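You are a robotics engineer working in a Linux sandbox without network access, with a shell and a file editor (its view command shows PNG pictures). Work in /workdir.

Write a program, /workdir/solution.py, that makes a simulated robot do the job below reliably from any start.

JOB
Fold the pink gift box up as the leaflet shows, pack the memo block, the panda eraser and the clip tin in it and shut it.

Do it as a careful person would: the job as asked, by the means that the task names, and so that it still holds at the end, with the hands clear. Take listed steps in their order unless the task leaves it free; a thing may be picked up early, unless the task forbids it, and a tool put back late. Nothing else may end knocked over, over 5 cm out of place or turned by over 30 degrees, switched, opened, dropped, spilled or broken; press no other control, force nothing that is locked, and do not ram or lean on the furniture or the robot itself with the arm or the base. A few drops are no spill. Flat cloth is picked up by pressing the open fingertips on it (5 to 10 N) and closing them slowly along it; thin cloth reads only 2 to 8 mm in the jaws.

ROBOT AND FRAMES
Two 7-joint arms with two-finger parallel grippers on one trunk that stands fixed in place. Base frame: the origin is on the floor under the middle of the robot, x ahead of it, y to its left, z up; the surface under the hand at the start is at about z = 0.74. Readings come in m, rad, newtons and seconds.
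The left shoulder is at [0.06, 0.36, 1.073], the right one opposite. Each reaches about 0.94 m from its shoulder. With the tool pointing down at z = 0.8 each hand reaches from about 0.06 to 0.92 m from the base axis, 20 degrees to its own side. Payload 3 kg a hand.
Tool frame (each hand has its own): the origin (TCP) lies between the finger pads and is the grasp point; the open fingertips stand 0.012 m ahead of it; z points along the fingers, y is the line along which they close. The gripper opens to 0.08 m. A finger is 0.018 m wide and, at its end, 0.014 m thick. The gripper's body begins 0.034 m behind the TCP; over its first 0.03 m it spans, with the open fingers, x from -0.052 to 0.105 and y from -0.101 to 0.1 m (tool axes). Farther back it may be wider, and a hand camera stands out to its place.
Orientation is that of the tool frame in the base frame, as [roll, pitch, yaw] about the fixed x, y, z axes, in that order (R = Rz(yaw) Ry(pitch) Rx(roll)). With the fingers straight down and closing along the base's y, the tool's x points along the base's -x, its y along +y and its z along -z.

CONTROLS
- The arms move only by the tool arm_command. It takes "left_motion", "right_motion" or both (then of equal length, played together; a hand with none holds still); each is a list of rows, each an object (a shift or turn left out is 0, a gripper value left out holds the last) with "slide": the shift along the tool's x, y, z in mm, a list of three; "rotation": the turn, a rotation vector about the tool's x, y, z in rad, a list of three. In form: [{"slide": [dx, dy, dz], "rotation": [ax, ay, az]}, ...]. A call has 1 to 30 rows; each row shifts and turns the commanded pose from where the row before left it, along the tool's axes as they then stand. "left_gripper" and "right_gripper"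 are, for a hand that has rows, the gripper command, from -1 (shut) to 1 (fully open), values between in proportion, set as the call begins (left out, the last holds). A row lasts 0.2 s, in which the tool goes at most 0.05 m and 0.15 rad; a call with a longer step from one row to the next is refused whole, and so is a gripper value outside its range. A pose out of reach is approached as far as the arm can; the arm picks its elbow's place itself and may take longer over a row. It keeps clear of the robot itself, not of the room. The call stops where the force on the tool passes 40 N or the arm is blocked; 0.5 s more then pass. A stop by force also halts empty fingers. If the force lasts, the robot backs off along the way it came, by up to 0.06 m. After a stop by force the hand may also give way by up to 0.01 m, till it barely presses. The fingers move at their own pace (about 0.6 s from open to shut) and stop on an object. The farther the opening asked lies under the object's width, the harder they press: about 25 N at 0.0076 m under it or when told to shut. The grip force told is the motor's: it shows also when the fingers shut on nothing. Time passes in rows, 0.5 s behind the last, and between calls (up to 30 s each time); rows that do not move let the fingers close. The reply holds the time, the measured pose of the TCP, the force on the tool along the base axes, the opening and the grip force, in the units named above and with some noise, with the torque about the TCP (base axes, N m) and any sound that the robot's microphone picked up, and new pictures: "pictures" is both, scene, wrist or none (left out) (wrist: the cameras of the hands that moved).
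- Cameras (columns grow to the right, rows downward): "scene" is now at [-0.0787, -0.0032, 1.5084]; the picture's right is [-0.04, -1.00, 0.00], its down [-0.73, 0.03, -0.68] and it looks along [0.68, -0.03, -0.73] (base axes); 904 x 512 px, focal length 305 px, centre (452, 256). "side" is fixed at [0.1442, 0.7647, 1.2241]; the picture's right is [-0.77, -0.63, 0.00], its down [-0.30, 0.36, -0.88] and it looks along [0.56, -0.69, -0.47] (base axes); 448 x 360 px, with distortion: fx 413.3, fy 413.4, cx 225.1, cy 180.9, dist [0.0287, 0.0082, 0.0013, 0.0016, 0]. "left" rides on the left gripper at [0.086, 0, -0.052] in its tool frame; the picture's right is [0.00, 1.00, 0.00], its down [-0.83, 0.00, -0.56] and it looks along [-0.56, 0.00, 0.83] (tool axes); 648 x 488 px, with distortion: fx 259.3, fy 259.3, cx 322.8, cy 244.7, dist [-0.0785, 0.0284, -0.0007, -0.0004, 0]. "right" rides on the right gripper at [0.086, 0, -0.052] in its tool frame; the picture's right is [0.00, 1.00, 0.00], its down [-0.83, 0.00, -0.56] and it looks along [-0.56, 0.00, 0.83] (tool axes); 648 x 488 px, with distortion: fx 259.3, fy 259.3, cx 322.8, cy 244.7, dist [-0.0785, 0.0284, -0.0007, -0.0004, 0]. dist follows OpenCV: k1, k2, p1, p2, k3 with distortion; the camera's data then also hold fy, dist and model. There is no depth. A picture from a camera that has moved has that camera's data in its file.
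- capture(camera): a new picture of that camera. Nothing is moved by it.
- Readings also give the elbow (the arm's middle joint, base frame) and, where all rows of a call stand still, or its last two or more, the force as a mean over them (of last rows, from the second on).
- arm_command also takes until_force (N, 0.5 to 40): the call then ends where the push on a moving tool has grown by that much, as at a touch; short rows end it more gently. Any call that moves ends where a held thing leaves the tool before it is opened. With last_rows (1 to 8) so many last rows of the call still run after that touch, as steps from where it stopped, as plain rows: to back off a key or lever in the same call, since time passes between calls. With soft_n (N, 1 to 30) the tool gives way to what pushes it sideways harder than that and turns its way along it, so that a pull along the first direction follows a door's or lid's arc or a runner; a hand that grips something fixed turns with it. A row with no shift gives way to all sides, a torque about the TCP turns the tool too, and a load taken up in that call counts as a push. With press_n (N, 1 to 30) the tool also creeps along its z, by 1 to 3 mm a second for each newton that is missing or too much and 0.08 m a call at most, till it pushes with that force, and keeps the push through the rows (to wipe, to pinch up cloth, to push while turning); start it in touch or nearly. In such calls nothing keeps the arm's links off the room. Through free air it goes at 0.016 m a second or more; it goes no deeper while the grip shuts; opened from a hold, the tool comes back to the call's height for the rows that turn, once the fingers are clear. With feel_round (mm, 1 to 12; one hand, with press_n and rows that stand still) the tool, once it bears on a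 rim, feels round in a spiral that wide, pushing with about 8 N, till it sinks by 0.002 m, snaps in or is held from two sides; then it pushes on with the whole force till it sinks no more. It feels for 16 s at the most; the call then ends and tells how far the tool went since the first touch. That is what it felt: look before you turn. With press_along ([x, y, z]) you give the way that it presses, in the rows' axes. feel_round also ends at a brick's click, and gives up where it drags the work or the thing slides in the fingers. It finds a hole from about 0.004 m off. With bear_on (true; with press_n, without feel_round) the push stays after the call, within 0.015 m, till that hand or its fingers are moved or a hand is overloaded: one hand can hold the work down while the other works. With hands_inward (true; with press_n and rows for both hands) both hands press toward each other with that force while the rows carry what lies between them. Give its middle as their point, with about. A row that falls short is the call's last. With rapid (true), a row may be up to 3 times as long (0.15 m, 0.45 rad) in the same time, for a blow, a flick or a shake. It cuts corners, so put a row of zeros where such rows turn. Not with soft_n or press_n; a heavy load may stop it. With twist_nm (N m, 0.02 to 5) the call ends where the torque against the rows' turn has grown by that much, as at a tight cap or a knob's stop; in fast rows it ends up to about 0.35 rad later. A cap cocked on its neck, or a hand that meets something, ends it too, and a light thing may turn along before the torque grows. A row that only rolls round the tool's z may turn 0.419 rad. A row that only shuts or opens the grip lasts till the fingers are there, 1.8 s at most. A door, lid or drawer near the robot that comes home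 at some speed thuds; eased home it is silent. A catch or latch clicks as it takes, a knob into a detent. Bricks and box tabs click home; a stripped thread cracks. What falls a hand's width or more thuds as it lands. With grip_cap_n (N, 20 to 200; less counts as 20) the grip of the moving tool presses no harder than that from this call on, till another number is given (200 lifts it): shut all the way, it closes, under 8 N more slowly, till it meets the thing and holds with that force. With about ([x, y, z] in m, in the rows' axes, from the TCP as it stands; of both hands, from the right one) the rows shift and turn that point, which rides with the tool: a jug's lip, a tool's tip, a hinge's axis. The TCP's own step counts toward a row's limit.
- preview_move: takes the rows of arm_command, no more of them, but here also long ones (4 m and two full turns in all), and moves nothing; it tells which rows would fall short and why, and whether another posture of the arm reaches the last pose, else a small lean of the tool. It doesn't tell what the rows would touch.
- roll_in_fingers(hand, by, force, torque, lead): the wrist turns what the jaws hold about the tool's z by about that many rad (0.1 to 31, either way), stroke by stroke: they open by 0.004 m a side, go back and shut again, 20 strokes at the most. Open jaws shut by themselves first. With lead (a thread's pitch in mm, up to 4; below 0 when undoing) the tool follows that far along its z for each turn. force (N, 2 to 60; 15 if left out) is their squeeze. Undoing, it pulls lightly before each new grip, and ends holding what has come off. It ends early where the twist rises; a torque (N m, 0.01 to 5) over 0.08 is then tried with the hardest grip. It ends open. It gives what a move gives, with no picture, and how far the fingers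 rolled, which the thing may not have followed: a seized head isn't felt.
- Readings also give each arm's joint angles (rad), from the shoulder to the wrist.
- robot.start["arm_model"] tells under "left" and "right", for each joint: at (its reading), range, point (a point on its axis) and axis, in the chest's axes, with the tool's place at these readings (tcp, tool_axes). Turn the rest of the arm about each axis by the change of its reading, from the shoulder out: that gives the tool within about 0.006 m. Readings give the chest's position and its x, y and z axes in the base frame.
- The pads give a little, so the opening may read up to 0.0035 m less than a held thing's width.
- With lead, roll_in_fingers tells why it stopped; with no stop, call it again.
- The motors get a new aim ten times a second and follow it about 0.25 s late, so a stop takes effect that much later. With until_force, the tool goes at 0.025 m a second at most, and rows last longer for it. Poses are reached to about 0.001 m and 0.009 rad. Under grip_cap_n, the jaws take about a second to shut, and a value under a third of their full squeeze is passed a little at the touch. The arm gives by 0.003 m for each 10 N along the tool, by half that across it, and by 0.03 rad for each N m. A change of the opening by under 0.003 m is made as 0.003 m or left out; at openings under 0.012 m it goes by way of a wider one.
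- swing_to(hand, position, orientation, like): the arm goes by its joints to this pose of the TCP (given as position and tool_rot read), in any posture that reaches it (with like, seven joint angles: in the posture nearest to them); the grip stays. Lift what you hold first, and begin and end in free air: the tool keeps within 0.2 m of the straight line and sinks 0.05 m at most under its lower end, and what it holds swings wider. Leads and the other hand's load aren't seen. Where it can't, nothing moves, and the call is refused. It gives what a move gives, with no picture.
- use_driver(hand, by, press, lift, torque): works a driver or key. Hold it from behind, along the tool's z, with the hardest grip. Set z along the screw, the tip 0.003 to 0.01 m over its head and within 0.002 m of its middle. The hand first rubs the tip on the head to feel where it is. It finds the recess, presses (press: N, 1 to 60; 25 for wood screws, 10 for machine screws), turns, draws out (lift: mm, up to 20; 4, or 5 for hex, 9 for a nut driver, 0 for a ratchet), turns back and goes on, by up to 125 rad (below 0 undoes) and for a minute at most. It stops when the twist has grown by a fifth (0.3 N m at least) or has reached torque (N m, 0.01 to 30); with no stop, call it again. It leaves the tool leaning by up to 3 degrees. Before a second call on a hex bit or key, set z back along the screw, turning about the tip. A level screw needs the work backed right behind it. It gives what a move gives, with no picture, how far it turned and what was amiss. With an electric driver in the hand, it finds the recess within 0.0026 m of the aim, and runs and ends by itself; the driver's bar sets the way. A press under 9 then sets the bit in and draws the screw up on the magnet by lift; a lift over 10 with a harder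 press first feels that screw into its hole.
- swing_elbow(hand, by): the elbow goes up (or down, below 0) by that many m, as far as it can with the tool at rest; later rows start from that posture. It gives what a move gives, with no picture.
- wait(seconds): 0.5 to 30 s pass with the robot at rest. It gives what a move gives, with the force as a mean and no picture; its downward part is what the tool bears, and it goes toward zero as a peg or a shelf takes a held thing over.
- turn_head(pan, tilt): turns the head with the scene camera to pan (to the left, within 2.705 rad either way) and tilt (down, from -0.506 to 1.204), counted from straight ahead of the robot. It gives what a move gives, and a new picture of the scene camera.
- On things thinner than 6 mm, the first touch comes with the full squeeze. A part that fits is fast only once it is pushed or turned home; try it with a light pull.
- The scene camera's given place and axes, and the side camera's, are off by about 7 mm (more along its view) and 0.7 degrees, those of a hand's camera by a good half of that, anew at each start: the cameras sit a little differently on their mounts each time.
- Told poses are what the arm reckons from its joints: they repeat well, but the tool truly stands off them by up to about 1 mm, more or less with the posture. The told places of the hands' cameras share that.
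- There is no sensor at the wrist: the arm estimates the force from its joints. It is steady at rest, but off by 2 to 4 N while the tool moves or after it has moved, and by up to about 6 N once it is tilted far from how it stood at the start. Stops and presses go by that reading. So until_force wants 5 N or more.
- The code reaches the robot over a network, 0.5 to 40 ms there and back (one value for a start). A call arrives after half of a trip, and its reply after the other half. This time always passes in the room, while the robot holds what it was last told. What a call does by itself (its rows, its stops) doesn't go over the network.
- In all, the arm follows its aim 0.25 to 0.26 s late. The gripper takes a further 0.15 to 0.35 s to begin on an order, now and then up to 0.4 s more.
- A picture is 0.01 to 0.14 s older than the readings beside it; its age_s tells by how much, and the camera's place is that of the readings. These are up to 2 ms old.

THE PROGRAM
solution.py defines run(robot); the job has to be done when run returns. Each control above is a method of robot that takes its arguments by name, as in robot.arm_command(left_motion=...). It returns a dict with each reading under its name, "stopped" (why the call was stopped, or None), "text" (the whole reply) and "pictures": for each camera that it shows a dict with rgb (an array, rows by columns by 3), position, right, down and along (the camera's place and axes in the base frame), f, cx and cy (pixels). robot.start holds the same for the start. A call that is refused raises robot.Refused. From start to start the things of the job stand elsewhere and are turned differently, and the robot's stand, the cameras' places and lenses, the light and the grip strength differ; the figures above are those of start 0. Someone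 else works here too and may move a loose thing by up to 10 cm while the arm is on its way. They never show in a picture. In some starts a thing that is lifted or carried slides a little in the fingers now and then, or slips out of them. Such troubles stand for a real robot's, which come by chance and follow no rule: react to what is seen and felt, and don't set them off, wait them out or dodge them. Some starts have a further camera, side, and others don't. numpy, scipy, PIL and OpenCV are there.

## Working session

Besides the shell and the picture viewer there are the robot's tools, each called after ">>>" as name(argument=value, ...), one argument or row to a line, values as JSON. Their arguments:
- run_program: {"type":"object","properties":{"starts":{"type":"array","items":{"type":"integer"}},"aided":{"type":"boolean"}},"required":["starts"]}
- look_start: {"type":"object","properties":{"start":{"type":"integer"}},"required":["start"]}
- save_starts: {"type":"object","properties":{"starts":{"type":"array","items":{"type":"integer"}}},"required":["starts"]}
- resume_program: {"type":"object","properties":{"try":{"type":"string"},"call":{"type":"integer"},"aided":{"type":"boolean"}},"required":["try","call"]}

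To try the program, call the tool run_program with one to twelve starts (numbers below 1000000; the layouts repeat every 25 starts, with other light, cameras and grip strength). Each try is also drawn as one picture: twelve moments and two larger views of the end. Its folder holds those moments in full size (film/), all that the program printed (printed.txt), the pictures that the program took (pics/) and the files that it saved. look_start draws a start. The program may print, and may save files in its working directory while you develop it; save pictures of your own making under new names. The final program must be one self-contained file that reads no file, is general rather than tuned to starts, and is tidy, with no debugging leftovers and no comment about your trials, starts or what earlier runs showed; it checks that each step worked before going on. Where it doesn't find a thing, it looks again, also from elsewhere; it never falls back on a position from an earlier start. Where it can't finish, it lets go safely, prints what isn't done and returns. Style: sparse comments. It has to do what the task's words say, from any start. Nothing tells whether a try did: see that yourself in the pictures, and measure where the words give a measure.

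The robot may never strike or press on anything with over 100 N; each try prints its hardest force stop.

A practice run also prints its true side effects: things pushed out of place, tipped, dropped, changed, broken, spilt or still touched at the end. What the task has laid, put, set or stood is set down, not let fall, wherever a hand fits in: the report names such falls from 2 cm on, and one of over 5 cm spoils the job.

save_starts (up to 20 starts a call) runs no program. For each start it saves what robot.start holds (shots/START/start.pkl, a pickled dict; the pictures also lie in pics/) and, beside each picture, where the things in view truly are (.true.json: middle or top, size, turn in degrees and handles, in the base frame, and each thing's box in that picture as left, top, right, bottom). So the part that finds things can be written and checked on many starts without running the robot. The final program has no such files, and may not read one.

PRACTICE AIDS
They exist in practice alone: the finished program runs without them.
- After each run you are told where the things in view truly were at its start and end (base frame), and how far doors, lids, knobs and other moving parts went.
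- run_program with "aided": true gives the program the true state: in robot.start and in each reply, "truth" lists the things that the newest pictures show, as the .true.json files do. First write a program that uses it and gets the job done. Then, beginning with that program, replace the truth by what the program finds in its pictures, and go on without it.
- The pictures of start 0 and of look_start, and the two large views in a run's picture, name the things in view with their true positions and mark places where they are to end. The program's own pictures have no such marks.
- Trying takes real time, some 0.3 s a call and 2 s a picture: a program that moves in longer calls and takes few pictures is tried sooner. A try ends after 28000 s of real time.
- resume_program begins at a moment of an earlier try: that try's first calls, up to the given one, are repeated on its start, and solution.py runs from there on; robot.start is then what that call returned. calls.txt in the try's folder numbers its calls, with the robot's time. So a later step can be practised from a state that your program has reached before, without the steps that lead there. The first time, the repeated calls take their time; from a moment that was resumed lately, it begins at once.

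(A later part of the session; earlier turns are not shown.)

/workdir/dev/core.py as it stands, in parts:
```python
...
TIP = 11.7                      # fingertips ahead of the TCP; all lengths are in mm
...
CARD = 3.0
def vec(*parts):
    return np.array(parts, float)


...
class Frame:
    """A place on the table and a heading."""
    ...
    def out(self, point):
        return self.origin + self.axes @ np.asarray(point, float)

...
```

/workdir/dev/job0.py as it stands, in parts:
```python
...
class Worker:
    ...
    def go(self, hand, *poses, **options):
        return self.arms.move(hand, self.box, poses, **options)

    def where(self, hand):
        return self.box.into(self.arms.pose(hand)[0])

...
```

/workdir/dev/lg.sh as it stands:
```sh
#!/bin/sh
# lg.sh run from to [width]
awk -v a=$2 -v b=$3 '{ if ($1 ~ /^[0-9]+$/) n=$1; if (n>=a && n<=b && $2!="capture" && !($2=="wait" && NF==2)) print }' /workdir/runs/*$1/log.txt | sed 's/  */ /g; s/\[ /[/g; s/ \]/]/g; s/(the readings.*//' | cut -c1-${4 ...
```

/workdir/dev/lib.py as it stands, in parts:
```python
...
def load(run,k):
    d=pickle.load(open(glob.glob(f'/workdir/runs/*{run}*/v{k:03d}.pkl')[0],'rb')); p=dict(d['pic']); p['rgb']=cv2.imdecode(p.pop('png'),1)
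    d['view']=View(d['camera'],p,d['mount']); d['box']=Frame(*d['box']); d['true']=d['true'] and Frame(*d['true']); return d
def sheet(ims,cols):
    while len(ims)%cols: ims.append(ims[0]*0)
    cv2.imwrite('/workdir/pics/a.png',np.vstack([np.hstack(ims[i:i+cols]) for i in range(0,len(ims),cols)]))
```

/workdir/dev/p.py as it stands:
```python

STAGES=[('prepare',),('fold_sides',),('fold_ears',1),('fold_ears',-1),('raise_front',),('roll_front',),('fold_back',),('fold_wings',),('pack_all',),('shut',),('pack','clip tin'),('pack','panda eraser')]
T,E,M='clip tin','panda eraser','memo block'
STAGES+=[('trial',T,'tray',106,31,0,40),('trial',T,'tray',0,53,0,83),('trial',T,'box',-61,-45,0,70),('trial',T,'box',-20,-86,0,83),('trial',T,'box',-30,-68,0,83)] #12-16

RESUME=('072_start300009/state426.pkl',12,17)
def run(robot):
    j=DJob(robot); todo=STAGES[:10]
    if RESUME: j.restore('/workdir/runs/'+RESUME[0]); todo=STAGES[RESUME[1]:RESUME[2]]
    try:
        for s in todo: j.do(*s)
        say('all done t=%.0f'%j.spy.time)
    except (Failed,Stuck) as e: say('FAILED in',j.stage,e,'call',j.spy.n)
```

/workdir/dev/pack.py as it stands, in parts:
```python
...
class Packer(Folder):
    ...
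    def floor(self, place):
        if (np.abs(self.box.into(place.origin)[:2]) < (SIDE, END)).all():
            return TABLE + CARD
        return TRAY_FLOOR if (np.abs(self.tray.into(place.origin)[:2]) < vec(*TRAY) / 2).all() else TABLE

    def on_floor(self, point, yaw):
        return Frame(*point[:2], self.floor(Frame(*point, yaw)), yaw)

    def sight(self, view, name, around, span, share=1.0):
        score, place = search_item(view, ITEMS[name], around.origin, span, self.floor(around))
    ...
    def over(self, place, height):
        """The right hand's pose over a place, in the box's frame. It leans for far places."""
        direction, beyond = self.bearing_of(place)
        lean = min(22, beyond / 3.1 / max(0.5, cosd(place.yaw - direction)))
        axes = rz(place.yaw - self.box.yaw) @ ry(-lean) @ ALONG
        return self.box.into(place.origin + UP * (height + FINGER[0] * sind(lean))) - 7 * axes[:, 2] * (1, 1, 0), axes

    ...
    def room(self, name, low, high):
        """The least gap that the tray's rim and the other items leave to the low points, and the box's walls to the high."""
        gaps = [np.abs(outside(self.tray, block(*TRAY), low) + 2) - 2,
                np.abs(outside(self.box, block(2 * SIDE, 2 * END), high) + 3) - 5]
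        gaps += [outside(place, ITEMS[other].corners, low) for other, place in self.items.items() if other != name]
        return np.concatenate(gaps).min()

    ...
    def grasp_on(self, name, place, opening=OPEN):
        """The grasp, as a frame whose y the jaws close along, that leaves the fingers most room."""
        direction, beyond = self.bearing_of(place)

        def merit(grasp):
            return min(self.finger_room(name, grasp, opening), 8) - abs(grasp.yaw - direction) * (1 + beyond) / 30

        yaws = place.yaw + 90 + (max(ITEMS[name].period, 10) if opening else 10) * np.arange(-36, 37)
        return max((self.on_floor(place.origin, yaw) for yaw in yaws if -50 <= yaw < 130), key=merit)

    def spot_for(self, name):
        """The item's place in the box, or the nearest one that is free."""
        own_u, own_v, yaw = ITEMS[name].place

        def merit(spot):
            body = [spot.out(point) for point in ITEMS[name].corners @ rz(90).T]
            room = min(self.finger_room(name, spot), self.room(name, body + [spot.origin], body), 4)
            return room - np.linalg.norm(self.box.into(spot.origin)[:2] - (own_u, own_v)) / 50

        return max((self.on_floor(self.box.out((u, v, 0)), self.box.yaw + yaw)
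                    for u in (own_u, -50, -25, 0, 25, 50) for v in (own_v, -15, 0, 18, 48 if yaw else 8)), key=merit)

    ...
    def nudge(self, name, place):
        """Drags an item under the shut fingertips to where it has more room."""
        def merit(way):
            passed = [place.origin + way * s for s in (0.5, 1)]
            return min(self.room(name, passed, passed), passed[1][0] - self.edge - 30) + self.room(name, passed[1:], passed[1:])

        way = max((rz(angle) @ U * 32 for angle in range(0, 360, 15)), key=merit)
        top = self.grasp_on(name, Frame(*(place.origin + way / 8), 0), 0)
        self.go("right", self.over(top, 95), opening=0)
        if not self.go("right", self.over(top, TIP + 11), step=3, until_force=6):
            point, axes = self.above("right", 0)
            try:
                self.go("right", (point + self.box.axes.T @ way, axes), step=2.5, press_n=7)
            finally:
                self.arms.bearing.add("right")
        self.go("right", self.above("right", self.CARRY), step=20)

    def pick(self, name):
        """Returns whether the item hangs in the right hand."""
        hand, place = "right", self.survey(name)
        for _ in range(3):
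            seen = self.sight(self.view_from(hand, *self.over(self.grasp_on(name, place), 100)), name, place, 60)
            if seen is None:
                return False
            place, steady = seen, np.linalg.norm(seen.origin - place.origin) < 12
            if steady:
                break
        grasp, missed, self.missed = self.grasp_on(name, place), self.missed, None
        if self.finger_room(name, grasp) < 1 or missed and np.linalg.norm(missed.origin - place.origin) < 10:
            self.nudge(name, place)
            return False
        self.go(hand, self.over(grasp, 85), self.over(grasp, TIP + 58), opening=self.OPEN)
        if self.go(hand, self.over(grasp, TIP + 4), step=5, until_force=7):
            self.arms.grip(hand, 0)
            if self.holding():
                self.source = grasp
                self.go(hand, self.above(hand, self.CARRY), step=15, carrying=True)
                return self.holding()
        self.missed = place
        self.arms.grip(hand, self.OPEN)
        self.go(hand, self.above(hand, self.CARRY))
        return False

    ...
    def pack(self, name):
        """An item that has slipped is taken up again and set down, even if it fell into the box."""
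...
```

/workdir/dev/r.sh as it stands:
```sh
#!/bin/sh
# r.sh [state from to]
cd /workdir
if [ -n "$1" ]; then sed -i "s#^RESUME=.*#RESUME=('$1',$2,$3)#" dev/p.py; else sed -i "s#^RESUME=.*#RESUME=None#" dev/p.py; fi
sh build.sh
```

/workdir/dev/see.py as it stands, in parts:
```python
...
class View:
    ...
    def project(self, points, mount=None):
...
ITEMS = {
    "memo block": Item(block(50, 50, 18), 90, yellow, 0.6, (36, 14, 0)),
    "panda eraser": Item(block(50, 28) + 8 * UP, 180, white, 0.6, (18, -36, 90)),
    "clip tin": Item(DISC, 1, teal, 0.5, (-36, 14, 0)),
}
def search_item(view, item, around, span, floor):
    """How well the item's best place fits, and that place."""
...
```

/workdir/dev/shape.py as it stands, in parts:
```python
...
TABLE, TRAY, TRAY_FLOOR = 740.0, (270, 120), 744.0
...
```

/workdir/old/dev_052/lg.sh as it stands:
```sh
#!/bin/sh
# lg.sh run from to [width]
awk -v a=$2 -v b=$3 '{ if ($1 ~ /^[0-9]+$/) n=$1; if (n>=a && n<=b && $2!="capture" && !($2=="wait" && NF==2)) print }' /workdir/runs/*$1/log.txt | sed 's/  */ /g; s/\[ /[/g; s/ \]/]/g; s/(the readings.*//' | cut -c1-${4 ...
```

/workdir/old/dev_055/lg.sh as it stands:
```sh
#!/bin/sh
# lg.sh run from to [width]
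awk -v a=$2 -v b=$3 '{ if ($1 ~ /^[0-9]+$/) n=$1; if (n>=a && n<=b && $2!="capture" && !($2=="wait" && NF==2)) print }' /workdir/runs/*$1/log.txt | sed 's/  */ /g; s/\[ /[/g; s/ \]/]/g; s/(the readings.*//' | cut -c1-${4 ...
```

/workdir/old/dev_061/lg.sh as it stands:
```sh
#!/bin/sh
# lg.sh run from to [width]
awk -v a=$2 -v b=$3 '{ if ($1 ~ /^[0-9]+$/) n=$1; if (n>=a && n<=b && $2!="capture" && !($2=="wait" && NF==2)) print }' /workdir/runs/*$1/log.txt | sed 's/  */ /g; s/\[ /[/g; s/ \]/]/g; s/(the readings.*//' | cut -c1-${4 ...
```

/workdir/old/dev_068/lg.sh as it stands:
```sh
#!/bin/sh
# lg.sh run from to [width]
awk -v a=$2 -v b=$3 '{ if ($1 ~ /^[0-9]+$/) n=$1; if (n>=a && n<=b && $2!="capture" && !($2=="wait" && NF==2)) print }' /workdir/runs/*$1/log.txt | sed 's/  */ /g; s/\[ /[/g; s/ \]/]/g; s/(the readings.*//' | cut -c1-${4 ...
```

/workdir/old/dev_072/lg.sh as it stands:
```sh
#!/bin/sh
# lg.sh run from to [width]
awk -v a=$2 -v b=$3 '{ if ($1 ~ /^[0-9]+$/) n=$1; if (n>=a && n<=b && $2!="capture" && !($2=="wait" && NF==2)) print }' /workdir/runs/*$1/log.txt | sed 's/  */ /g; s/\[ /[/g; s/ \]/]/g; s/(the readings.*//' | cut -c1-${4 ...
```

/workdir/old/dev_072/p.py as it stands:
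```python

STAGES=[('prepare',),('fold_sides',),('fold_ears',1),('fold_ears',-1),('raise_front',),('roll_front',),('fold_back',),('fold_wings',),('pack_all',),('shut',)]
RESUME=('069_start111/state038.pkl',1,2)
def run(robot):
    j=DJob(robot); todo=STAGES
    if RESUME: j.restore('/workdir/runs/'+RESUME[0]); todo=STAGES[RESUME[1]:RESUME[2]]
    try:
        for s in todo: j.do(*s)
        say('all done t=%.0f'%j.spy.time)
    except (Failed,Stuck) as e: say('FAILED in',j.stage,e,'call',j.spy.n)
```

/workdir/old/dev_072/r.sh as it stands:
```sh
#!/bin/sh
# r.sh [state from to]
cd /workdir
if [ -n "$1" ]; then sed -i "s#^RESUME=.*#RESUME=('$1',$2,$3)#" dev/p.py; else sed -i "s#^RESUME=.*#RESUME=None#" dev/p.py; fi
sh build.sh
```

```bash
cd /workdir; sh dev/lg.sh 074_start300009 440 682 170 | grep -v '^FIT\|memo block\|panda' | sed 's/|o[0-9]* \[[-0-9 ]*\] -*[0-9]*//' 
```

```text
440 r [123.7 -156.5 41.3] e[1.7 1.5 1.3] F [1 -1 -1] w47/22N  rs=89 tin@[733 -37 774] t0 
441 r [123. -156.9 41.2] F [0 0 -1] w70  tin@[732 -35 765] t34 
443 r [123.1 -157.1 84.2] F [1 -1 -1] w70  
445 r [93.5 -155.8 230.7] F [0 -2 -1] w80  
ITEM v5 clip tin [736.5 -34.6] true [732. -35.] z765 tilt 34 dyaw 12
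GRASP yaw 119 room 1.2 tray [675.5 -133.] 43
448 r [126.6 -153.5 105.4] F [1 -2 -1] w80  
ITEM v6 clip tin [729. -32.1] true [732. -35.] z765 tilt 34 dyaw 12
GRASP yaw 49 room 1.5 tray [675.5 -133.] 43
451 r [119.1 -151.3 74.2] F [0 0 0] w63  
452 r [119.5 -150.7 20.3] F [1 0 0] w63  
453 r [119.5 -150.9 21.5] e[1.3 1.2 1.8] F [0 0 2] w26/24N  eraser@[744 -80 752] t0 tin@[731 -38 771] t63 
454 r [119.8 -151.2 21.4] e[1.6 0.9 1.7] F [1 -1 2] w63  
455 r [119.3 -151.7 83.2] F [0 -1 -1] w63  tin@[743 -43 765] t35 
456 r [88.9 -151. 230.9] F [0 -1 0] w80  
ITEM v7 clip tin [747. -43.1] true [743. -43.] z765 tilt 36 dyaw 31
GRASP yaw 111 room 0.9 tray [679.5 -141.] 42
459 r [137.3 -161.7 105.] F [1 0 -2] w80  
ITEM v8 clip tin [738. -38.6] true [743. -43.] z765 tilt 36 dyaw 26
GRASP yaw 46 room 3.8 tray [679.5 -141.] 42
462 r [128.2 -156.8 74.9] e[1.1 1.8 1.2] F [1 -1 -1] w63  
463 r [128.2 -157.2 20.3] F [1 -1 0] w63  
464 r [128.2 -157. 20.6] e[1.1 1.6 0.9] F [0 -1 0] w48/23N  tin@[737 -38 764] t32 
465 r [128. -157.9 84.3] F [0 -1 -2] w48/22N  tin@[737 -39 828] t32 
466 l [-0.4 240.4 300.1] F [0 0 2] w80  
469 r [-35.7 14.5 83.8] F [1 -1 -1] w48/23N  ls=89 lbe=91 rbe=91 tin@[573 134 827] t32 
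470 r [-35.6 15. 39.9] F [0 0 -2] w48/23N  tin@[573 135 783] t32 
471 r [-35.5 14.6 19.5] e[0.5 0.6 5.8] F [1 -1 -1] w48/23N  tin@[573 135 763] t32 TOUCH
472 r [-35.5 14.5 19.5] F [1 -1 -1] w63  tin@[571 134 752] t0 
473 r [-36. 14.4 82.2] F [1 -1 0] w63  
474 r [-65.9 13.9 233.3] F [2 0 0] w80  
ITEM v10 clip tin [570.9 134.4] true [571. 134.] z752 tilt 0 dyaw -9
TRIAL clip tin ('tray', 106, 31, 0, 40) calls 426 476 tray [0.68, -0.141, 0.746] -138.0
DONE trial edge 508.0 goal [611. 119.] tray -6.078678612910494
STAGE trial ('clip tin', 'tray', 0, 53, 0, 83) call 476 t=925
477 r [-69.7 15. 230.] F [0 -1 0] w80  
ITEM v11 clip tin [571.4 134.4] true [571. 134.] z752 tilt 0 dyaw -10
GRASP yaw 33 room 6.8 tray [678. -141.] 42
480 r [-38.8 14.8 103.] F [-1 -1 -1] w80  
ITEM v12 clip tin [570.4 134.4] true [571. 134.] z752 tilt 0 dyaw -13
GRASP yaw 30 room 6.5 tray [678. -141.] 42
483 r [-40.2 15. 73.1] F [0 -1 -2] w63  
484 r [-40.2 15. 19.3] F [-1 -2 -1] w63  
485 r [-40.2 15. 19.3] F [-1 -2 -1] w47/24N  
486 r [-39.9 15. 83.6] F [1 -1 -2] w47/23N  tin@[570 135 816] t0 
487 l [-0. 240.1 300.1] F [-1 1 3] w80  
490 r [32.4 -222.1 83.5] F [0 -1 -2] w47/23N  tin@[643 -102 816] t0 
491 r [32.4 -221.8 83.] F [1 -1 -1] w70  tin@[657 -117 753] t180 
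493 r [32.4 -221.9 83.] F [0 -1 -1] w70  
495 r [2.9 -221.5 229.9] F [2 0 -1] w80  
ITEM v15 clip tin [658.1 -117.] true [657. -117.] z753 tilt 180 dyaw 29
GRASP yaw -41 room 10.5 tray [679. -140.] 42
498 r [47.6 -237.5 103.2] F [1 0 -1] w80  
ITEM v16 clip tin [657.6 -117.] true [657. -117.] z753 tilt 180 dyaw 28
GRASP yaw -42 room 10.9 tray [679. -140.] 42
501 r [47.8 -237.1 73.6] F [0 0 -1] w63  
502 r [47.6 -236.7 20.1] F [0 -1 -2] w63  
503 r [47.7 -236.6 20.2] F [0 -1 -2] w47/22N  tin@[658 -116 753] t180 
504 r [47. -237.1 82.7] F [2 -1 -2] w47/22N  tin@[658 -117 816] t180 
505 l [-0.4 239.9 300.2] F [1 1 2] w80  
508 r [-36.5 13.8 83.4] F [0 -1 -2] w47/22N  tin@[573 134 816] t180 
509 r [-36.1 14.8 39.5] F [0 0 -1] w47/22N  tin@[574 135 772] t180 
510 r [-36. 15. 19.] e[0. 1. 5.3] F [1 -1 -1] w47/22N  tin@[574 135 752] t180 TOUCH
511 r [-35.7 14.1 19.1] F [1 -1 -1] w63  
512 r [-36.3 13.8 82.5] F [0 -1 -1] w63  
513 r [-66.5 13.1 233.4] F [0 -1 -1] w80  
ITEM v18 clip tin [574.8 134.5] true [574. 134.] z752 tilt 180 dyaw -8
TRIAL clip tin ('tray', 0, 53, 0, 83) calls 476 515 tray [0.68, -0.141, 0.746] -138.0
DONE trial edge 508.0 goal [611. 119.] tray -5.078678612910494
STAGE trial ('clip tin', 'box', -61, -45, 0, 70) call 515 t=983
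516 r [-66.6 13.1 229.5] F [0 -1 0] w80  
ITEM v19 clip tin [574.8 135.] true [574. 134.] z752 tilt 180 dyaw -9
GRASP yaw 33 room 7.1 tray [677.5 -140.] 42
519 r [-35.6 13.4 102.8] e[-0.1 -1.6 -0.2] F [1 -1 0] w80  
ITEM v20 clip tin [574.3 135.5] true [574. 134.] z752 tilt 180 dyaw -14
GRASP yaw 38 room 6.3 tray [677.5 -140.] 42
522 r [-35.9 15.1 72.9] F [1 0 -1] w63  
523 r [-36.2 15. 19.2] F [1 0 -1] w63  
524 r [-36.1 15.1 19.2] F [1 0 -1] w47/23N  
525 r [-35.9 14.5 83.1] F [-1 -1 -2] w47/23N  tin@[574 134 816] t180 
526 l [-0.3 240.3 300.2] F [1 0 2] w80  
529 r [-61.6 -45.6 69.7] F [1 0 -1] w47/23N  tin@[549 75 803] t180 
530 r [-61.6 -45.4 70.5] F [1 0 0] w70  tin@[549 75 752] t180 
532 r [-61.6 -45.5 83.3] F [1 -1 0] w70  
534 r [-92.8 -45.9 230.7] F [0 0 -2] w80  
ITEM v23 clip tin [549. 75.1] true [549. 75.] z752 tilt 180 dyaw 29
GRASP yaw 43 room -4.5 tray [677.5 -140.] 42
537 r [-62.4 -46.2 103.3] F [1 0 -1] w80  
ITEM v24 clip tin [548.5 76.1] true [549. 75.] z752 tilt 180 dyaw 27
GRASP yaw 41 room -4.7 tray [677.5 -140.] 42
NUDGE clip tin [548.5 76.1] call 539
GRASP yaw 0 room 7.1 tray [677.5 -140.] 42
540 r [-59.1 -43.3 98.2] F [-1 0 -1] w32  
541 r [-58.4 -42.3 33.1] e[0.2 0.2 7.4] F [0 -2 -1] w0  TOUCH
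542 r [-32. -27.5 33.1] F [-3 -3 8] w0  tin@[576 91 752] t180 
543 r [-31.9 -27.8 54.6] e[-1.3 -1.4 21.5] F [1 -1 -1] w0  
544 r [-30. -26.4 82.6] F [1 -1 -1] w0  
545 r [-92.2 -45.3 230.1] F [1 -1 -1] w80  
ITEM v25 clip tin [576. 91.1] true [576. 91.] z752 tilt 180 dyaw 26
GRASP yaw 50 room 0.7 tray [677.5 -140.] 42
548 r [-35. -30. 102.3] F [2 -2 -2] w80  
ITEM v26 clip tin [574.5 91.6] true [576. 91.] z752 tilt 180 dyaw 22
GRASP yaw 46 room -0.5 tray [677.5 -140.] 42
NUDGE clip tin [574.5 91.6] call 550
GRASP yaw 40 room 24.4 tray [677.5 -140.] 42
551 r [-36.2 -25.4 97.5] F [1 -1 -2] w50  
552 r [-35.5 -25.4 33.1] e[0.5 -0.3 7.4] F [1 -1 -1] w0  TOUCH
553 r [-34. 7. 33.1] e[1.5 0.4 0.] F [1 -4 8] w0  tin@[577 123 752] t180 
554 r [-35.8 6.6 52.1] e[-0.3 0. 19.] F [0 -2 -1] w0  
555 r [-36.2 6.5 83.6] F [1 1 -1] w0  
556 r [-64.7 -29.1 230.3] F [2 -2 -1] w80  
ITEM v27 clip tin [577.5 124.1] true [577. 123.] z752 tilt 180 dyaw 26
GRASP yaw 40 room 8.0 tray [679. -141.5] 42
559 r [-33.1 3.7 102.8] F [0 -1 -1] w80  
ITEM v28 clip tin [576.5 124.1] true [577. 123.] z752 tilt 180 dyaw 25
GRASP yaw 29 room 14.8 tray [679. -141.5] 42
562 r [-33.7 3.8 73.7] F [1 -1 -1] w63  
563 r [-33.6 3.6 19.2] F [1 -1 -1] w63  
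564 r [-33.6 3.6 19.2] F [1 -1 -1] w47/23N  
565 r [-34. 3.5 83.3] F [1 -2 -1] w47/22N  tin@[576 124 816] t180 
566 l [-0.5 240.2 300.1] F [-1 1 0] w80  
569 r [-35.7 14.3 83.6] F [0 -2 -2] w47/23N  tin@[574 135 817] t180 
570 r [-36.2 14.3 39.4] F [0 0 -3] w47/23N  tin@[573 135 772] t180 
571 r [-36. 14.9 19.2] e[-0. 0.9 5.5] F [1 0 -1] w47/22N  tin@[574 136 752] t180 TOUCH
572 r [-36. 14.9 19.2] F [1 0 -1] w63  
573 r [-36. 14.5 81.8] F [0 -1 -1] w63  
574 r [-66.4 13. 232.6] F [0 -2 0] w80  
ITEM v30 clip tin [574. 136.] true [574. 136.] z752 tilt 180 dyaw -32
TRIAL clip tin ('box', -61, -45, 0, 70) calls 515 576 tray [0.68, -0.141, 0.746] -138.0
DONE trial edge 508.0 goal [611. 119.] tray -5.078678612910494
STAGE trial ('clip tin', 'box', -20, -86, 0, 83) call 576 t=1076
577 r [-66.2 14.6 229.5] F [0 -2 0] w80  
ITEM v31 clip tin [573.5 136.5] true [574. 136.] z752 tilt 180 dyaw -33
GRASP yaw 33 room 6.1 tray [677.5 -140.] 42
580 r [-37.1 15.2 102.5] F [-1 -2 -1] w80  
ITEM v32 clip tin [573. 136.5] true [574. 136.] z752 tilt 180 dyaw -38
GRASP yaw 38 room 4.7 tray [677.5 -140.] 42
583 r [-37.1 15.4 72.4] F [1 -3 0] w63  
584 r [-37.2 15.6 18.4] F [1 -1 -1] w63  
585 r [-37.3 15.8 18.6] F [1 -1 -1] w47/23N  
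586 r [-37.8 15.4 82.5] F [0 -1 -1] w47/23N  tin@[573 136 816] t180 
587 l [-0.9 240.4 300.2] F [0 1 2] w80  
590 r [-19.9 -87. 83.5] F [0 1 0] w47/22N  tin@[591 34 816] t180 
591 r [-20.6 -87.1 82.9] F [0 0 0] w70  tin@[592 -38 749] t0 
593 r [-20.6 -87.1 82.8] F [0 0 0] w70  
595 r [-50.8 -87.6 230.4] F [0 -1 -1] w80  
ITEM v35 clip tin [592.5 -37.5] true [592. -38.] z749 tilt 0 dyaw -7
GRASP yaw 33 room 23.0 tray [677.5 -141.5] 42
598 r [-18.8 -158.8 100.] F [1 -3 -2] w80  
ITEM v36 clip tin [591.5 -37.5] true [592. -38.] z749 tilt 0 dyaw -9
GRASP yaw 31 room 22.3 tray [677.5 -141.5] 42
601 r [-20. -159. 69.8] F [0 0 -2] w63  
602 r [-19.7 -158.2 18.9] e[-0.6 -0.1 3.2] F [0 -1 -1] w63  block@[647 137 752] t0 TOUCH
603 r [-19.7 -158.3 19.] F [0 -1 -1] w63  
604 r [-19.9 -159.3 82.3] F [0 -1 -2] w63  
605 r [-49.3 -158.4 230.2] F [0 -1 -1] w80  
ITEM v37 clip tin [593. -37.] true [592. -38.] z749 tilt 0 dyaw -7
GRASP yaw 33 room 22.6 tray [679. -140.] 42
608 r [-17.3 -158.4 99.8] F [1 -1 -1] w80  
ITEM v38 clip tin [591.5 -37.] true [592. -38.] z749 tilt 0 dyaw -9
GRASP yaw 31 room 21.8 tray [679. -140.] 42
NUDGE clip tin [591.5 -37.] call 610
GRASP yaw 30 room 47.7 tray [679. -140.] 42
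611 r [-15.5 -156.9 95.] F [1 -2 -2] w53  
612 r [-14.5 -156.6 30.] e[0.7 -0. 7.3] F [0 -1 -1] w0  TOUCH
HARD at call 613
613 r [-3.2 -153.4 30.1] e[-19.6 -5.1 0.1] F [0 -1 0] w0  tin@[603 -35 749] t0 stopped in row 7 (right hand): the force on the tool passed its limit at 40 
RETREAT Stuck('stopped in row 7 (right hand): the force on the tool passed its limit at 40 N (the call 613
614 l [-0.7 240.2 300.1] F [0 -1 1] w80  
615 r [-2.6 -153. 55.3] e[0.6 0.4 25.2] F [1 -1 -1] w0  
616 r [-3.1 -153.4 149.7] F [0 0 0] w0  
617 l [-0.7 240.2 300.1] F [0 1 2] w80  
618 r [-3.1 -153.4 149.5] F [0 0 -1] w0  
619 r [-49.1 -158.3 229.7] F [1 -1 -1] w80  
ITEM v39 clip tin [604. -33.5] true [603. -34.] z749 tilt 0 dyaw -9
GRASP yaw 31 room 18.3 tray [677.5 -140.] 42
622 r [-6.8 -154. 99.4] F [1 -1 -1] w80  
ITEM v40 clip tin [602.5 -33.5] true [603. -34.] z749 tilt 0 dyaw -10
GRASP yaw 30 room 17.9 tray [677.5 -140.] 42
625 r [-8.6 -154.1 69.4] F [0 -1 -1] w63  
626 r [-7.9 -154.6 18.4] e[0.2 -0.5 2.7] F [0 -1 -1] w63  TOUCH
627 r [-8. -154.5 18.5] F [0 -1 -1] w63  
628 r [-8.5 -153.9 83.3] F [0 -1 -2] w63  
629 r [-39.9 -152.7 229.9] e[-1.8 1.4 -0.1] F [0 0 0] w80  
ITEM v41 clip tin [604. -33.5] true [603. -34.] z749 tilt 0 dyaw -12
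GRASP yaw 28 room 17.3 tray [679. -140.] 42
632 r [-8. -152.9 99.8] F [-1 -1 -1] w80  
ITEM v42 clip tin [602.5 -33.5] true [603. -34.] z749 tilt 0 dyaw -7
GRASP yaw 33 room 19.1 tray [679. -140.] 42
NUDGE clip tin [602.5 -33.5] call 634
GRASP yaw 30 room 47.2 tray [679. -140.] 42
635 r [-12.7 -154.9 95.1] F [0 0 -1] w52  
636 r [-12. -155.1 30.3] e[-0.4 1. 7.6] F [1 -1 -1] w0/22N  TOUCH
637 r [-39. -170.1 30.2] F [1 1 8] w0/22N  tin@[576 -49 749] t0 
638 r [-40.9 -172.2 50.9] e[-1.2 -1.1 20.6] F [0 0 -2] w0/22N  
639 r [-39. -170.8 82.5] F [-1 -2 -2] w0/22N  
640 r [-36.5 -153. 229.7] e[1.6 1.1 -0.3] F [1 -1 -1] w80  
ITEM v43 clip tin [576.5 -49.] true [576. -50.] z749 tilt 0 dyaw -8
GRASP yaw 32 room 30.3 tray [679. -140.] 42
643 r [-33.3 -169. 99.2] F [0 -1 -2] w80  
ITEM v44 clip tin [576. -48.5] true [576. -50.] z749 tilt 0 dyaw -9
GRASP yaw 31 room 31.0 tray [679. -140.] 42
646 r [-33.7 -168.7 69.1] F [0 -1 -2] w63  
647 r [-34. -168.4 16.6] F [1 -2 -1] w63  TOUCH
648 r [-34.1 -169.1 16.8] F [0 -1 -1] w63  
649 r [-35.4 -168.6 82.7] F [1 -1 -1] w63  
650 r [-65. -169.4 230.4] F [1 -2 -1] w80  
ITEM v45 clip tin [577. -48.5] true [576. -50.] z749 tilt 0 dyaw -10
GRASP yaw 30 room 29.4 tray [677.5 -140.] 42
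653 r [-33.2 -168.9 99.6] F [0 -1 -1] w80  
ITEM v46 clip tin [576. -48.5] true [576. -50.] z749 tilt 0 dyaw -12
GRASP yaw 28 room 30.1 tray [677.5 -140.] 42
NUDGE clip tin [576. -48.5] call 655
GRASP yaw 30 room 58.2 tray [677.5 -140.] 42
656 r [-31.5 -167.2 95.1] F [1 -1 -2] w56  
657 r [-30.9 -166.7 30.3] e[0.2 0.4 7.6] F [0 0 0] w0  TOUCH
658 r [-2.3 -150.8 30.2] F [-3 -3 7] w0  tin@[604 -33 749] t0 
659 r [-2.6 -151.4 51.4] e[0.6 -0.7 21.1] F [0 -1 -1] w0  
660 r [-3.8 -150.6 83.] F [0 -1 -2] w0  
661 r [-65.1 -168.6 230.1] F [1 0 -1] w80  
ITEM v47 clip tin [605.5 -32.5] true [604. -33.] z749 tilt 0 dyaw -14
GRASP yaw 26 room 15.7 tray [677.5 -140.] 42
664 r [-5.3 -152.6 99.9] F [0 -3 -1] w80  
ITEM v48 clip tin [604.5 -32.5] true [604. -33.] z749 tilt 0 dyaw -7
GRASP yaw 33 room 18.1 tray [677.5 -140.] 42
667 r [-6.3 -152.5 69.3] F [0 -2 0] w63  
668 r [-5.7 -151.9 18.1] e[0.4 1.2 2.4] F [-1 -1 4] w63  
669 r [-5.8 -152. 17.8] e[0.3 1.1 2.1] F [1 1 3] w47/22N  
670 r [-6.4 -153. 83.5] F [1 -1 -2] w47/22N  tin@[603 -33 815] t0 
671 l [-0.7 240.2 300.1] F [0 1 1] w80  
674 r [-36.9 14. 83.9] F [1 -3 -1] w47/22N  tin@[572 136 815] t0 
675 r [-36.6 15. 39.] F [0 -2 0] w47/23N  tin@[572 136 770] t0 
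676 r [-35.8 15. 21.] e[0.2 1. 7.3] F [0 -1 -1] w47/22N  tin@[573 136 752] t0 TOUCH
677 r [-35.7 14.2 20.9] F [0 -1 -1] w63  
678 r [-35.9 14.4 82.3] F [1 -2 -1] w63  
679 r [-65.4 13.7 233.1] F [1 -1 -1] w80  
ITEM v50 clip tin [573.3 136.3] true [573. 136.] z752 tilt 0 dyaw 27
TRIAL clip tin ('box', -20, -86, 0, 83) calls 576 681 tray [0.68, -0.141, 0.746] -138.0
DONE trial edge 508.0 goal [611. 119.] tray -5.078678612910494
STAGE trial ('clip tin', 'box', -30, -68, 0, 83) call 681 t=1231
682 r [-67.3 14.4 229.9] F [1 -2 0] w80  
```

```bash
cd /workdir; python3 - <<'E'
p='/workdir/dev/pack.py'; s=open(p).read()
def sub(a,b):
    global s
    assert s.count(a)==1,a
    s=s.replace(a,b)
sub('''    def on_floor(self, point, yaw):
        return Frame(*point[:2], self.floor(Frame(*point, yaw)), yaw)

''','')
sub('''        """The grasp, as a frame whose y the jaws close along, that leaves the fingers most room."""
''','''        """The grasp that leaves the fingers most room, as a frame whose y the jaws close along.

        It is never lower than the tray's floor, which keeps the palm off the box's walls."""
''')
sub("max((self.on_floor(place.origin, yaw) for","max((Frame(*place.origin[:2], TRAY_FLOOR, yaw) for")
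sub("max((self.on_floor(self.box.out((u, v, 0)), self.box.yaw + yaw)","max((Frame(*self.box.out((u, v, CARD)), self.box.yaw + yaw)")
sub("self.over(top, TIP + 11)","self.over(top, TIP + 8)")
sub('''        if self.go(hand, self.over(grasp, TIP + 4), step=5, until_force=7):
''','''        self.go(hand, self.over(grasp, TIP + 4), step=5, until_force=7)
        if self.where(hand)[2] < self.over(grasp, TIP + 6.5)[0][2]:
''')
open(p,'w').write(s)
p='/workdir/dev/p.py'; s=open(p).read()
s=s.replace("RESUME=","""STAGES+=[('trial',E,'box',10,-84,90,83),('trial',E,'box',10,-72,70,83),('trial',E,'box',10,-82,0,83),('trial',E,T,0,18,0,83),('trial',M,'box',-30,-84,0,83),('trial',M,'box',-30,-73,20,83),('trial',M,'tray',-20,50,30,83),('trial',T,'box',-30,-78,0,83)] #17-24
RESUME=""",1)
open(p,'w').write(s)
E
sh dev/r.sh 072_start300009/state426.pkl 17 25; grep -n "^613\|613" runs/074_start300009/calls.txt | head -3
```

```text
307:307 613.0 s arm_command
613:613 1128.1 s arm_command
```

>>> resume_program(
  try="072_start300009",
  call=426,
  aided=true,
)

```text
start 300009: the program ran to its end; ended at 1191 s after 228 calls; force stops 0; side effects: gift eraser was dropped, not set down; panda eraser was let fall 5 cm into its place; picture: runs/075_start300009/film.png
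truly, at the start (base frame, m): pink gift box middle [0.707, 0.237, 0.741], turned -5.0 degrees; memo block middle [0.682, -0.129, 0.753], turned -43.0 degrees; pink gift box inside top [0.707, 0.238, 0.743], turned -5.0 degrees; panda eraser middle [0.74, -0.073, 0.752], turned -52.0 degrees; clip tin middle [0.619, -0.19, 0.753], turned -46.0 degrees; pink gift box left side middle [0.591, 0.246, 0.741], turned to 0.0 degrees (shut 90.0, open 0.0); pink gift box left back ear middle [0.6, 0.352, 0.741], turned to 0.0 degrees (shut 90.0, open 0.0); blue present tray middle [0.676, -0.134, 0.746], turned -136.0 degrees; pink gift box left front ear middle [0.582, 0.139, 0.741], turned to -0.0 degrees (shut 90.0, open 0.0); pink gift box left lid wing middle [0.619, 0.455, 0.741], turned to 0.0 degrees (shut 90.0, open 0.0); pink gift box back wall middle [0.715, 0.342, 0.741], turned to -0.0 degrees (shut 90.0, open 0.0); pink gift box lid middle [0.724, 0.443, 0.741], turned to 0.0 degrees (shut 90.0, open 0.0); pink gift box front wall middle [0.698, 0.131, 0.741], turned to -0.0 degrees (shut 90.0, open 0.0); pink gift box wall top middle [0.696, 0.103, 0.741], turned to -0.0 degrees (shut 90.0, open 0.0); pink gift box inner wall middle [0.693, 0.076, 0.741], turned to -0.0 degrees (shut 90.0, open 0.0); pink gift box right side middle [0.822, 0.227, 0.741], turned to 0.0 degrees (shut 90.0, open 0.0)
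truly, at the end (base frame, m): pink gift box middle [0.611, 0.119, 0.741], turned 0.0 degrees; memo block middle [0.646, 0.137, 0.752], turned -90.0 degrees; pink gift box inside top [0.611, 0.121, 0.743], turned 0.0 degrees; panda eraser middle [0.632, 0.059, 0.757], turned 2.0 degrees; clip tin middle [0.619, -0.189, 0.753], turned -46.0 degrees; pink gift box lid flap middle [0.61, 0.351, 0.894], turned to 50.8 degrees (shut 90.0, open 0.0); pink gift box wall top middle [0.611, 0.041, 0.791], turned to 80.1 degrees (shut 90.0, open 0.0); pink gift box left side middle [0.518, 0.119, 0.766], turned to 88.7 degrees (shut 90.0, open 0.0); pink gift box inner wall middle [0.611, 0.044, 0.768], turned to 98.9 degrees (shut 90.0, open 0.0); pink gift box left back ear middle [0.546, 0.197, 0.767], turned to 91.0 degrees (shut 90.0, open 0.0); pink gift box left front ear middle [0.548, 0.041, 0.767], turned to 89.6 degrees (shut 90.0, open 0.0); pink gift box left lid wing middle [0.523, 0.286, 0.837], turned to 90.2 degrees (shut 90.0, open 0.0); pink gift box front wall middle [0.611, 0.037, 0.766], turned to 89.5 degrees (shut 90.0, open 0.0); pink gift box lid middle [0.61, 0.297, 0.822], turned to 9.1 degrees (shut 90.0, open 0.0); pink gift box right lid wing middle [0.698, 0.287, 0.837], turned to 89.1 degrees (shut 90.0, open 0.0); pink gift box right front ear middle [0.673, 0.041, 0.767], turned to 89.6 degrees (shut 90.0, open 0.0)
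truly, parts that move: pink gift box left side turns from 90 (shut) to 0 (open) degrees: 0 at the start, 0 to 88.7 on the way, 88.7 at the end; pink gift box left back ear turns from 90 (shut) to 0 (open) degrees: 0 at the start, 0 to 91 on the way, 91 at the end; pink gift box left front ear turns from 90 (shut) to 0 (open) degrees: -0 at the start, -0 to 89.6 on the way, 89.6 at the end; pink gift box left lid wing turns from 90 (shut) to 0 (open) degrees: 0 at the start, 0 to 90.2 on the way, 90.2 at the end; pink gift box back wall turns from 90 (shut) to 0 (open) degrees: -0 at the start, -0 to 34.3 on the way, 34.2 at the end; pink gift box lid turns from 90 (shut) to 0 (open) degrees: 0 at the start, 0 to 9.1 on the way, 9.1 at the end; pink gift box front wall turns from 90 (shut) to 0 (open) degrees: -0 at the start, -0 to 89.5 on the way, 89.5 at the end; pink gift box wall top turns from 90 (shut) to 0 (open) degrees: -0 at the start, -0 to 80.1 on the way, 80.1 at the end
NUDGE panda eraser [625.5  25.5] call 453
TRIAL panda eraser ('box', 10, -84, 90, 83) calls 426 479 tray [0.676, -0.134, 0.746] -136.0
FAILED in trial the panda eraser isn't in the box call 654
```

```bash
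cd /workdir; sh dev/lg.sh 075_start300009 440 530 150 | grep -v '^FIT\|memo block\|clip tin' | sed 's/|o[0-9]* \[[-0-9 ]*\] -*[0-9]*//' 
```

```text
440 r [10.8 -83. 83.3] F [1 -1 -2] w48/22N  ls=89 rbe=91 lbe=91 eraser@[622 37 815] t0 
441 r [10.7 -83. 83.3] F [1 -1 -2] w70  eraser@[626 25 754] t90 
443 r [10.8 -83. 83.3] F [1 -1 -2] w70  
445 r [-17.9 -81.3 230.3] e[1.3 1.7 0.3] F [1 -1 -1] w80  
ITEM v5 panda eraser None true [626. 25.] z754 tilt 90 None
448 r [36.1 -252.3 230.4] F [1 0 -1] w80  
ITEM v6 panda eraser [626.5 27.] true [626. 25.] z754 tilt 90 dyaw -2
GRASP yaw 84 room -5.0 tray [675.5 -133.] 43
451 r [16.7 -91.1 104.4] e[1.1 1.7 0.4] F [0 -1 -1] w80  
ITEM v7 panda eraser [625.5 25.5] true [626. 25.] z754 tilt 90 dyaw 0
GRASP yaw 86 room -2.2 tray [675.5 -133.] 43
NUDGE panda eraser [625.5 25.5] call 453
GRASP yaw 90 room 5.7 tray [675.5 -133.] 43
454 r [15.4 -96.8 99.4] F [1 0 -1] w56  
455 r [15.4 -97. 40.2] e[0.8 1.3 16.5] F [0 -2 1] w0  TOUCH
456 r [16.1 -130. 39.2] F [0 -1 0] w0  eraser@[625 8 754] t149 
457 r [15.3 -129.9 63.1] e[-0. -0.9 22.9] F [0 -1 -1] w0  
458 r [15.3 -129.1 83.4] F [-1 0 -1] w0  
459 r [-14.1 -94.9 230.3] F [1 -2 -1] w80  
ITEM v8 panda eraser [624. 3.] true [625. 2.] z748 tilt 180 dyaw -1
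GRASP yaw 87 room 21.2 tray [674.5 -133.] 43
462 r [13.6 -116.9 104.] F [0 0 0] w80  
ITEM v9 panda eraser [624. 0.5] true [625. 2.] z748 tilt 180 dyaw -1
GRASP yaw 87 room 23.7 tray [674.5 -133.] 43
465 r [13.9 -118.9 73.9] F [0 0 -1] w63  
466 r [14.4 -118.7 19.9] F [0 0 -1] w63  
467 r [14.4 -118.8 19.8] F [0 0 -1] w48/23N  eraser@[625 2 749] t180 
468 r [13.9 -119.1 83.7] F [0 -1 -2] w48/22N  eraser@[625 2 812] t180 
469 l [0.6 240.7 300.1] F [-1 0 0] w80  
472 r [18.8 -36.1 82.8] F [0 0 -2] w48/22N  eraser@[629 85 812] t180 
473 r [19.5 -36. 39.6] e[1.5 0. 0.9] F [1 0 -1] w48/22N  eraser@[630 85 768] t180 
474 r [18.8 -35.8 22.8] e[0.8 0.2 9.1] F [1 0 0] w48/22N  eraser@[630 85 752] t180 TOUCH
475 r [18.8 -35.8 22.8] F [1 0 0] w63  
476 r [18.9 -35.8 82.2] F [1 -2 0] w63  
477 r [-11.6 -34.4 232.9] e[0.4 1.5 -0.1] F [0 -1 -1] w80  
ITEM v11 panda eraser [628.1 85.7] true [630. 85.] z751 tilt 180 dyaw -1
TRIAL panda eraser ('box', 10, -84, 90, 83) calls 426 479 tray [0.676, -0.134, 0.746] -136.0
DONE trial edge 508.0 goal [611. 119.] tray 2.9510007055875462
STAGE trial ('panda eraser', 'box', 10, -72, 70, 83) call 479 t=928
480 r [-11.9 -32.8 229.5] F [0 -2 -2] w80  
ITEM v12 panda eraser [628.1 85.7] true [630. 85.] z751 tilt 180 dyaw 0
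GRASP yaw 91 room 10.4 tray [674.5 -133.] 43
483 r [18. -33.3 103.6] F [0 -1 0] w80  
ITEM v13 panda eraser [628.6 84.7] true [630. 85.] z751 tilt 180 dyaw -1
GRASP yaw 90 room 10.0 tray [674.5 -133.] 43
486 r [17.4 -34. 73.4] F [0 -1 0] w63  
487 r [17.9 -34.8 19.3] F [1 -1 -1] w63  
488 r [18. -34.8 19.4] F [1 -2 -1] w48/23N  eraser@[628 85 751] t180 
489 r [17.5 -34.3 82.4] F [1 -2 -3] w48/22N  eraser@[628 86 814] t180 
490 l [0.6 240.7 300.1] F [-1 1 0] w80  
493 r [9.9 -71.5 83.1] F [0 0 -2] w48/22N  eraser@[620 49 815] t180 
494 r [9.9 -71.5 83.1] F [0 0 -2] w70  eraser@[632 59 757] t90 
496 r [9.9 -71.5 83.1] F [0 0 -2] w70  
498 r [-19.5 -70.6 230.] F [1 -1 -1] w80  
ITEM v16 panda eraser [509.4 97.5] true [632. 59.] z757 tilt 90 dyaw -2
GRASP yaw 0 room -2.4 tray [673.5 -133.] 43
501 r [-100.6 -22.1 104.3] F [1 -1 -1] w80  
ITEM v17 panda eraser None true [632. 59.] z757 tilt 90 None
504 r [-130.3 -21.9 230.2] F [0 -1 -2] w80  
ITEM v18 panda eraser [640.9 59.5] true [632. 59.] z757 tilt 90 dyaw 9
GRASP yaw 101 room -4.6 tray [673.5 -133.] 45
507 r [31.4 -60.3 103.3] F [0 -1 -1] w80  
ITEM v19 panda eraser None true [632. 59.] z757 tilt 90 None
510 r [1.8 -59.7 229.8] F [1 1 0] w80  
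ITEM v20 panda eraser None true [632. 59.] z757 tilt 90 None
513 r [34.6 -252.3 230.5] F [1 -1 0] w80  
ITEM v21 panda eraser None true [632. 59.] z757 tilt 90 None
516 r [-30.3 0.5 229.7] F [-1 0 -1] w80  
ITEM v22 panda eraser [636.7 62.1] true [632. 59.] z757 tilt 90 dyaw -2
GRASP yaw 90 room 0.8 tray [674. -133.] 43
519 r [26.5 -57.5 104.] F [1 -1 0] w80  
ITEM v23 panda eraser None true [632. 59.] z757 tilt 90 None
522 r [-2.6 -57.8 229.7] F [0 0 -2] w80  
ITEM v24 panda eraser None true [632. 59.] z757 tilt 90 None
525 r [35.3 -252.3 231.2] F [0 -1 -1] w80  
ITEM v25 panda eraser None true [632. 59.] z757 tilt 90 None
528 r [-29.4 0.7 229.1] F [0 -2 -2] w80  
ITEM v26 panda eraser [636.7 62.1] true [632. 59.] z757 tilt 90 dyaw -1
GRASP yaw 91 room 0.7 tray [674.5 -133.] 43
```

```bash
cd /workdir; python3 - <<'E'
exec(open('/workdir/dev/lib.py').read())
ims=[]
for k in (5,16,17,18,19,22):
    d=load('075_start300009',k); v=d['view']; im=v.picture['rgb'][...,::-1].copy()
    t=d['truth'].get('panda eraser'); c=vec(*t['centre'])*1000
    p=v.project(c[None])[0]; cv2.circle(im,tuple(p.astype(int).tolist()),45,(0,255,0),1)
    s,pl=search_item(v,ITEMS['panda eraser'],c,30,743); print(k,'%.2f'%s,pl.origin[:2]-c[:2],t['size'])
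    ims.append(im[:400])
sheet(ims,3)
E
```

```text
5 0.35 [3.5 2.5] [0.05, 0.028, 0.017]
16 0.54 [3.  1.5] [0.05, 0.028, 0.017]
17 0.17 [-27.   31.5] [0.05, 0.028, 0.017]
18 0.62 [9.  0.5] [0.05, 0.028, 0.017]
19 0.28 [-3.  11.5] [0.05, 0.028, 0.017]
22 0.65 [4.5 3. ] [0.05, 0.028, 0.017]
```

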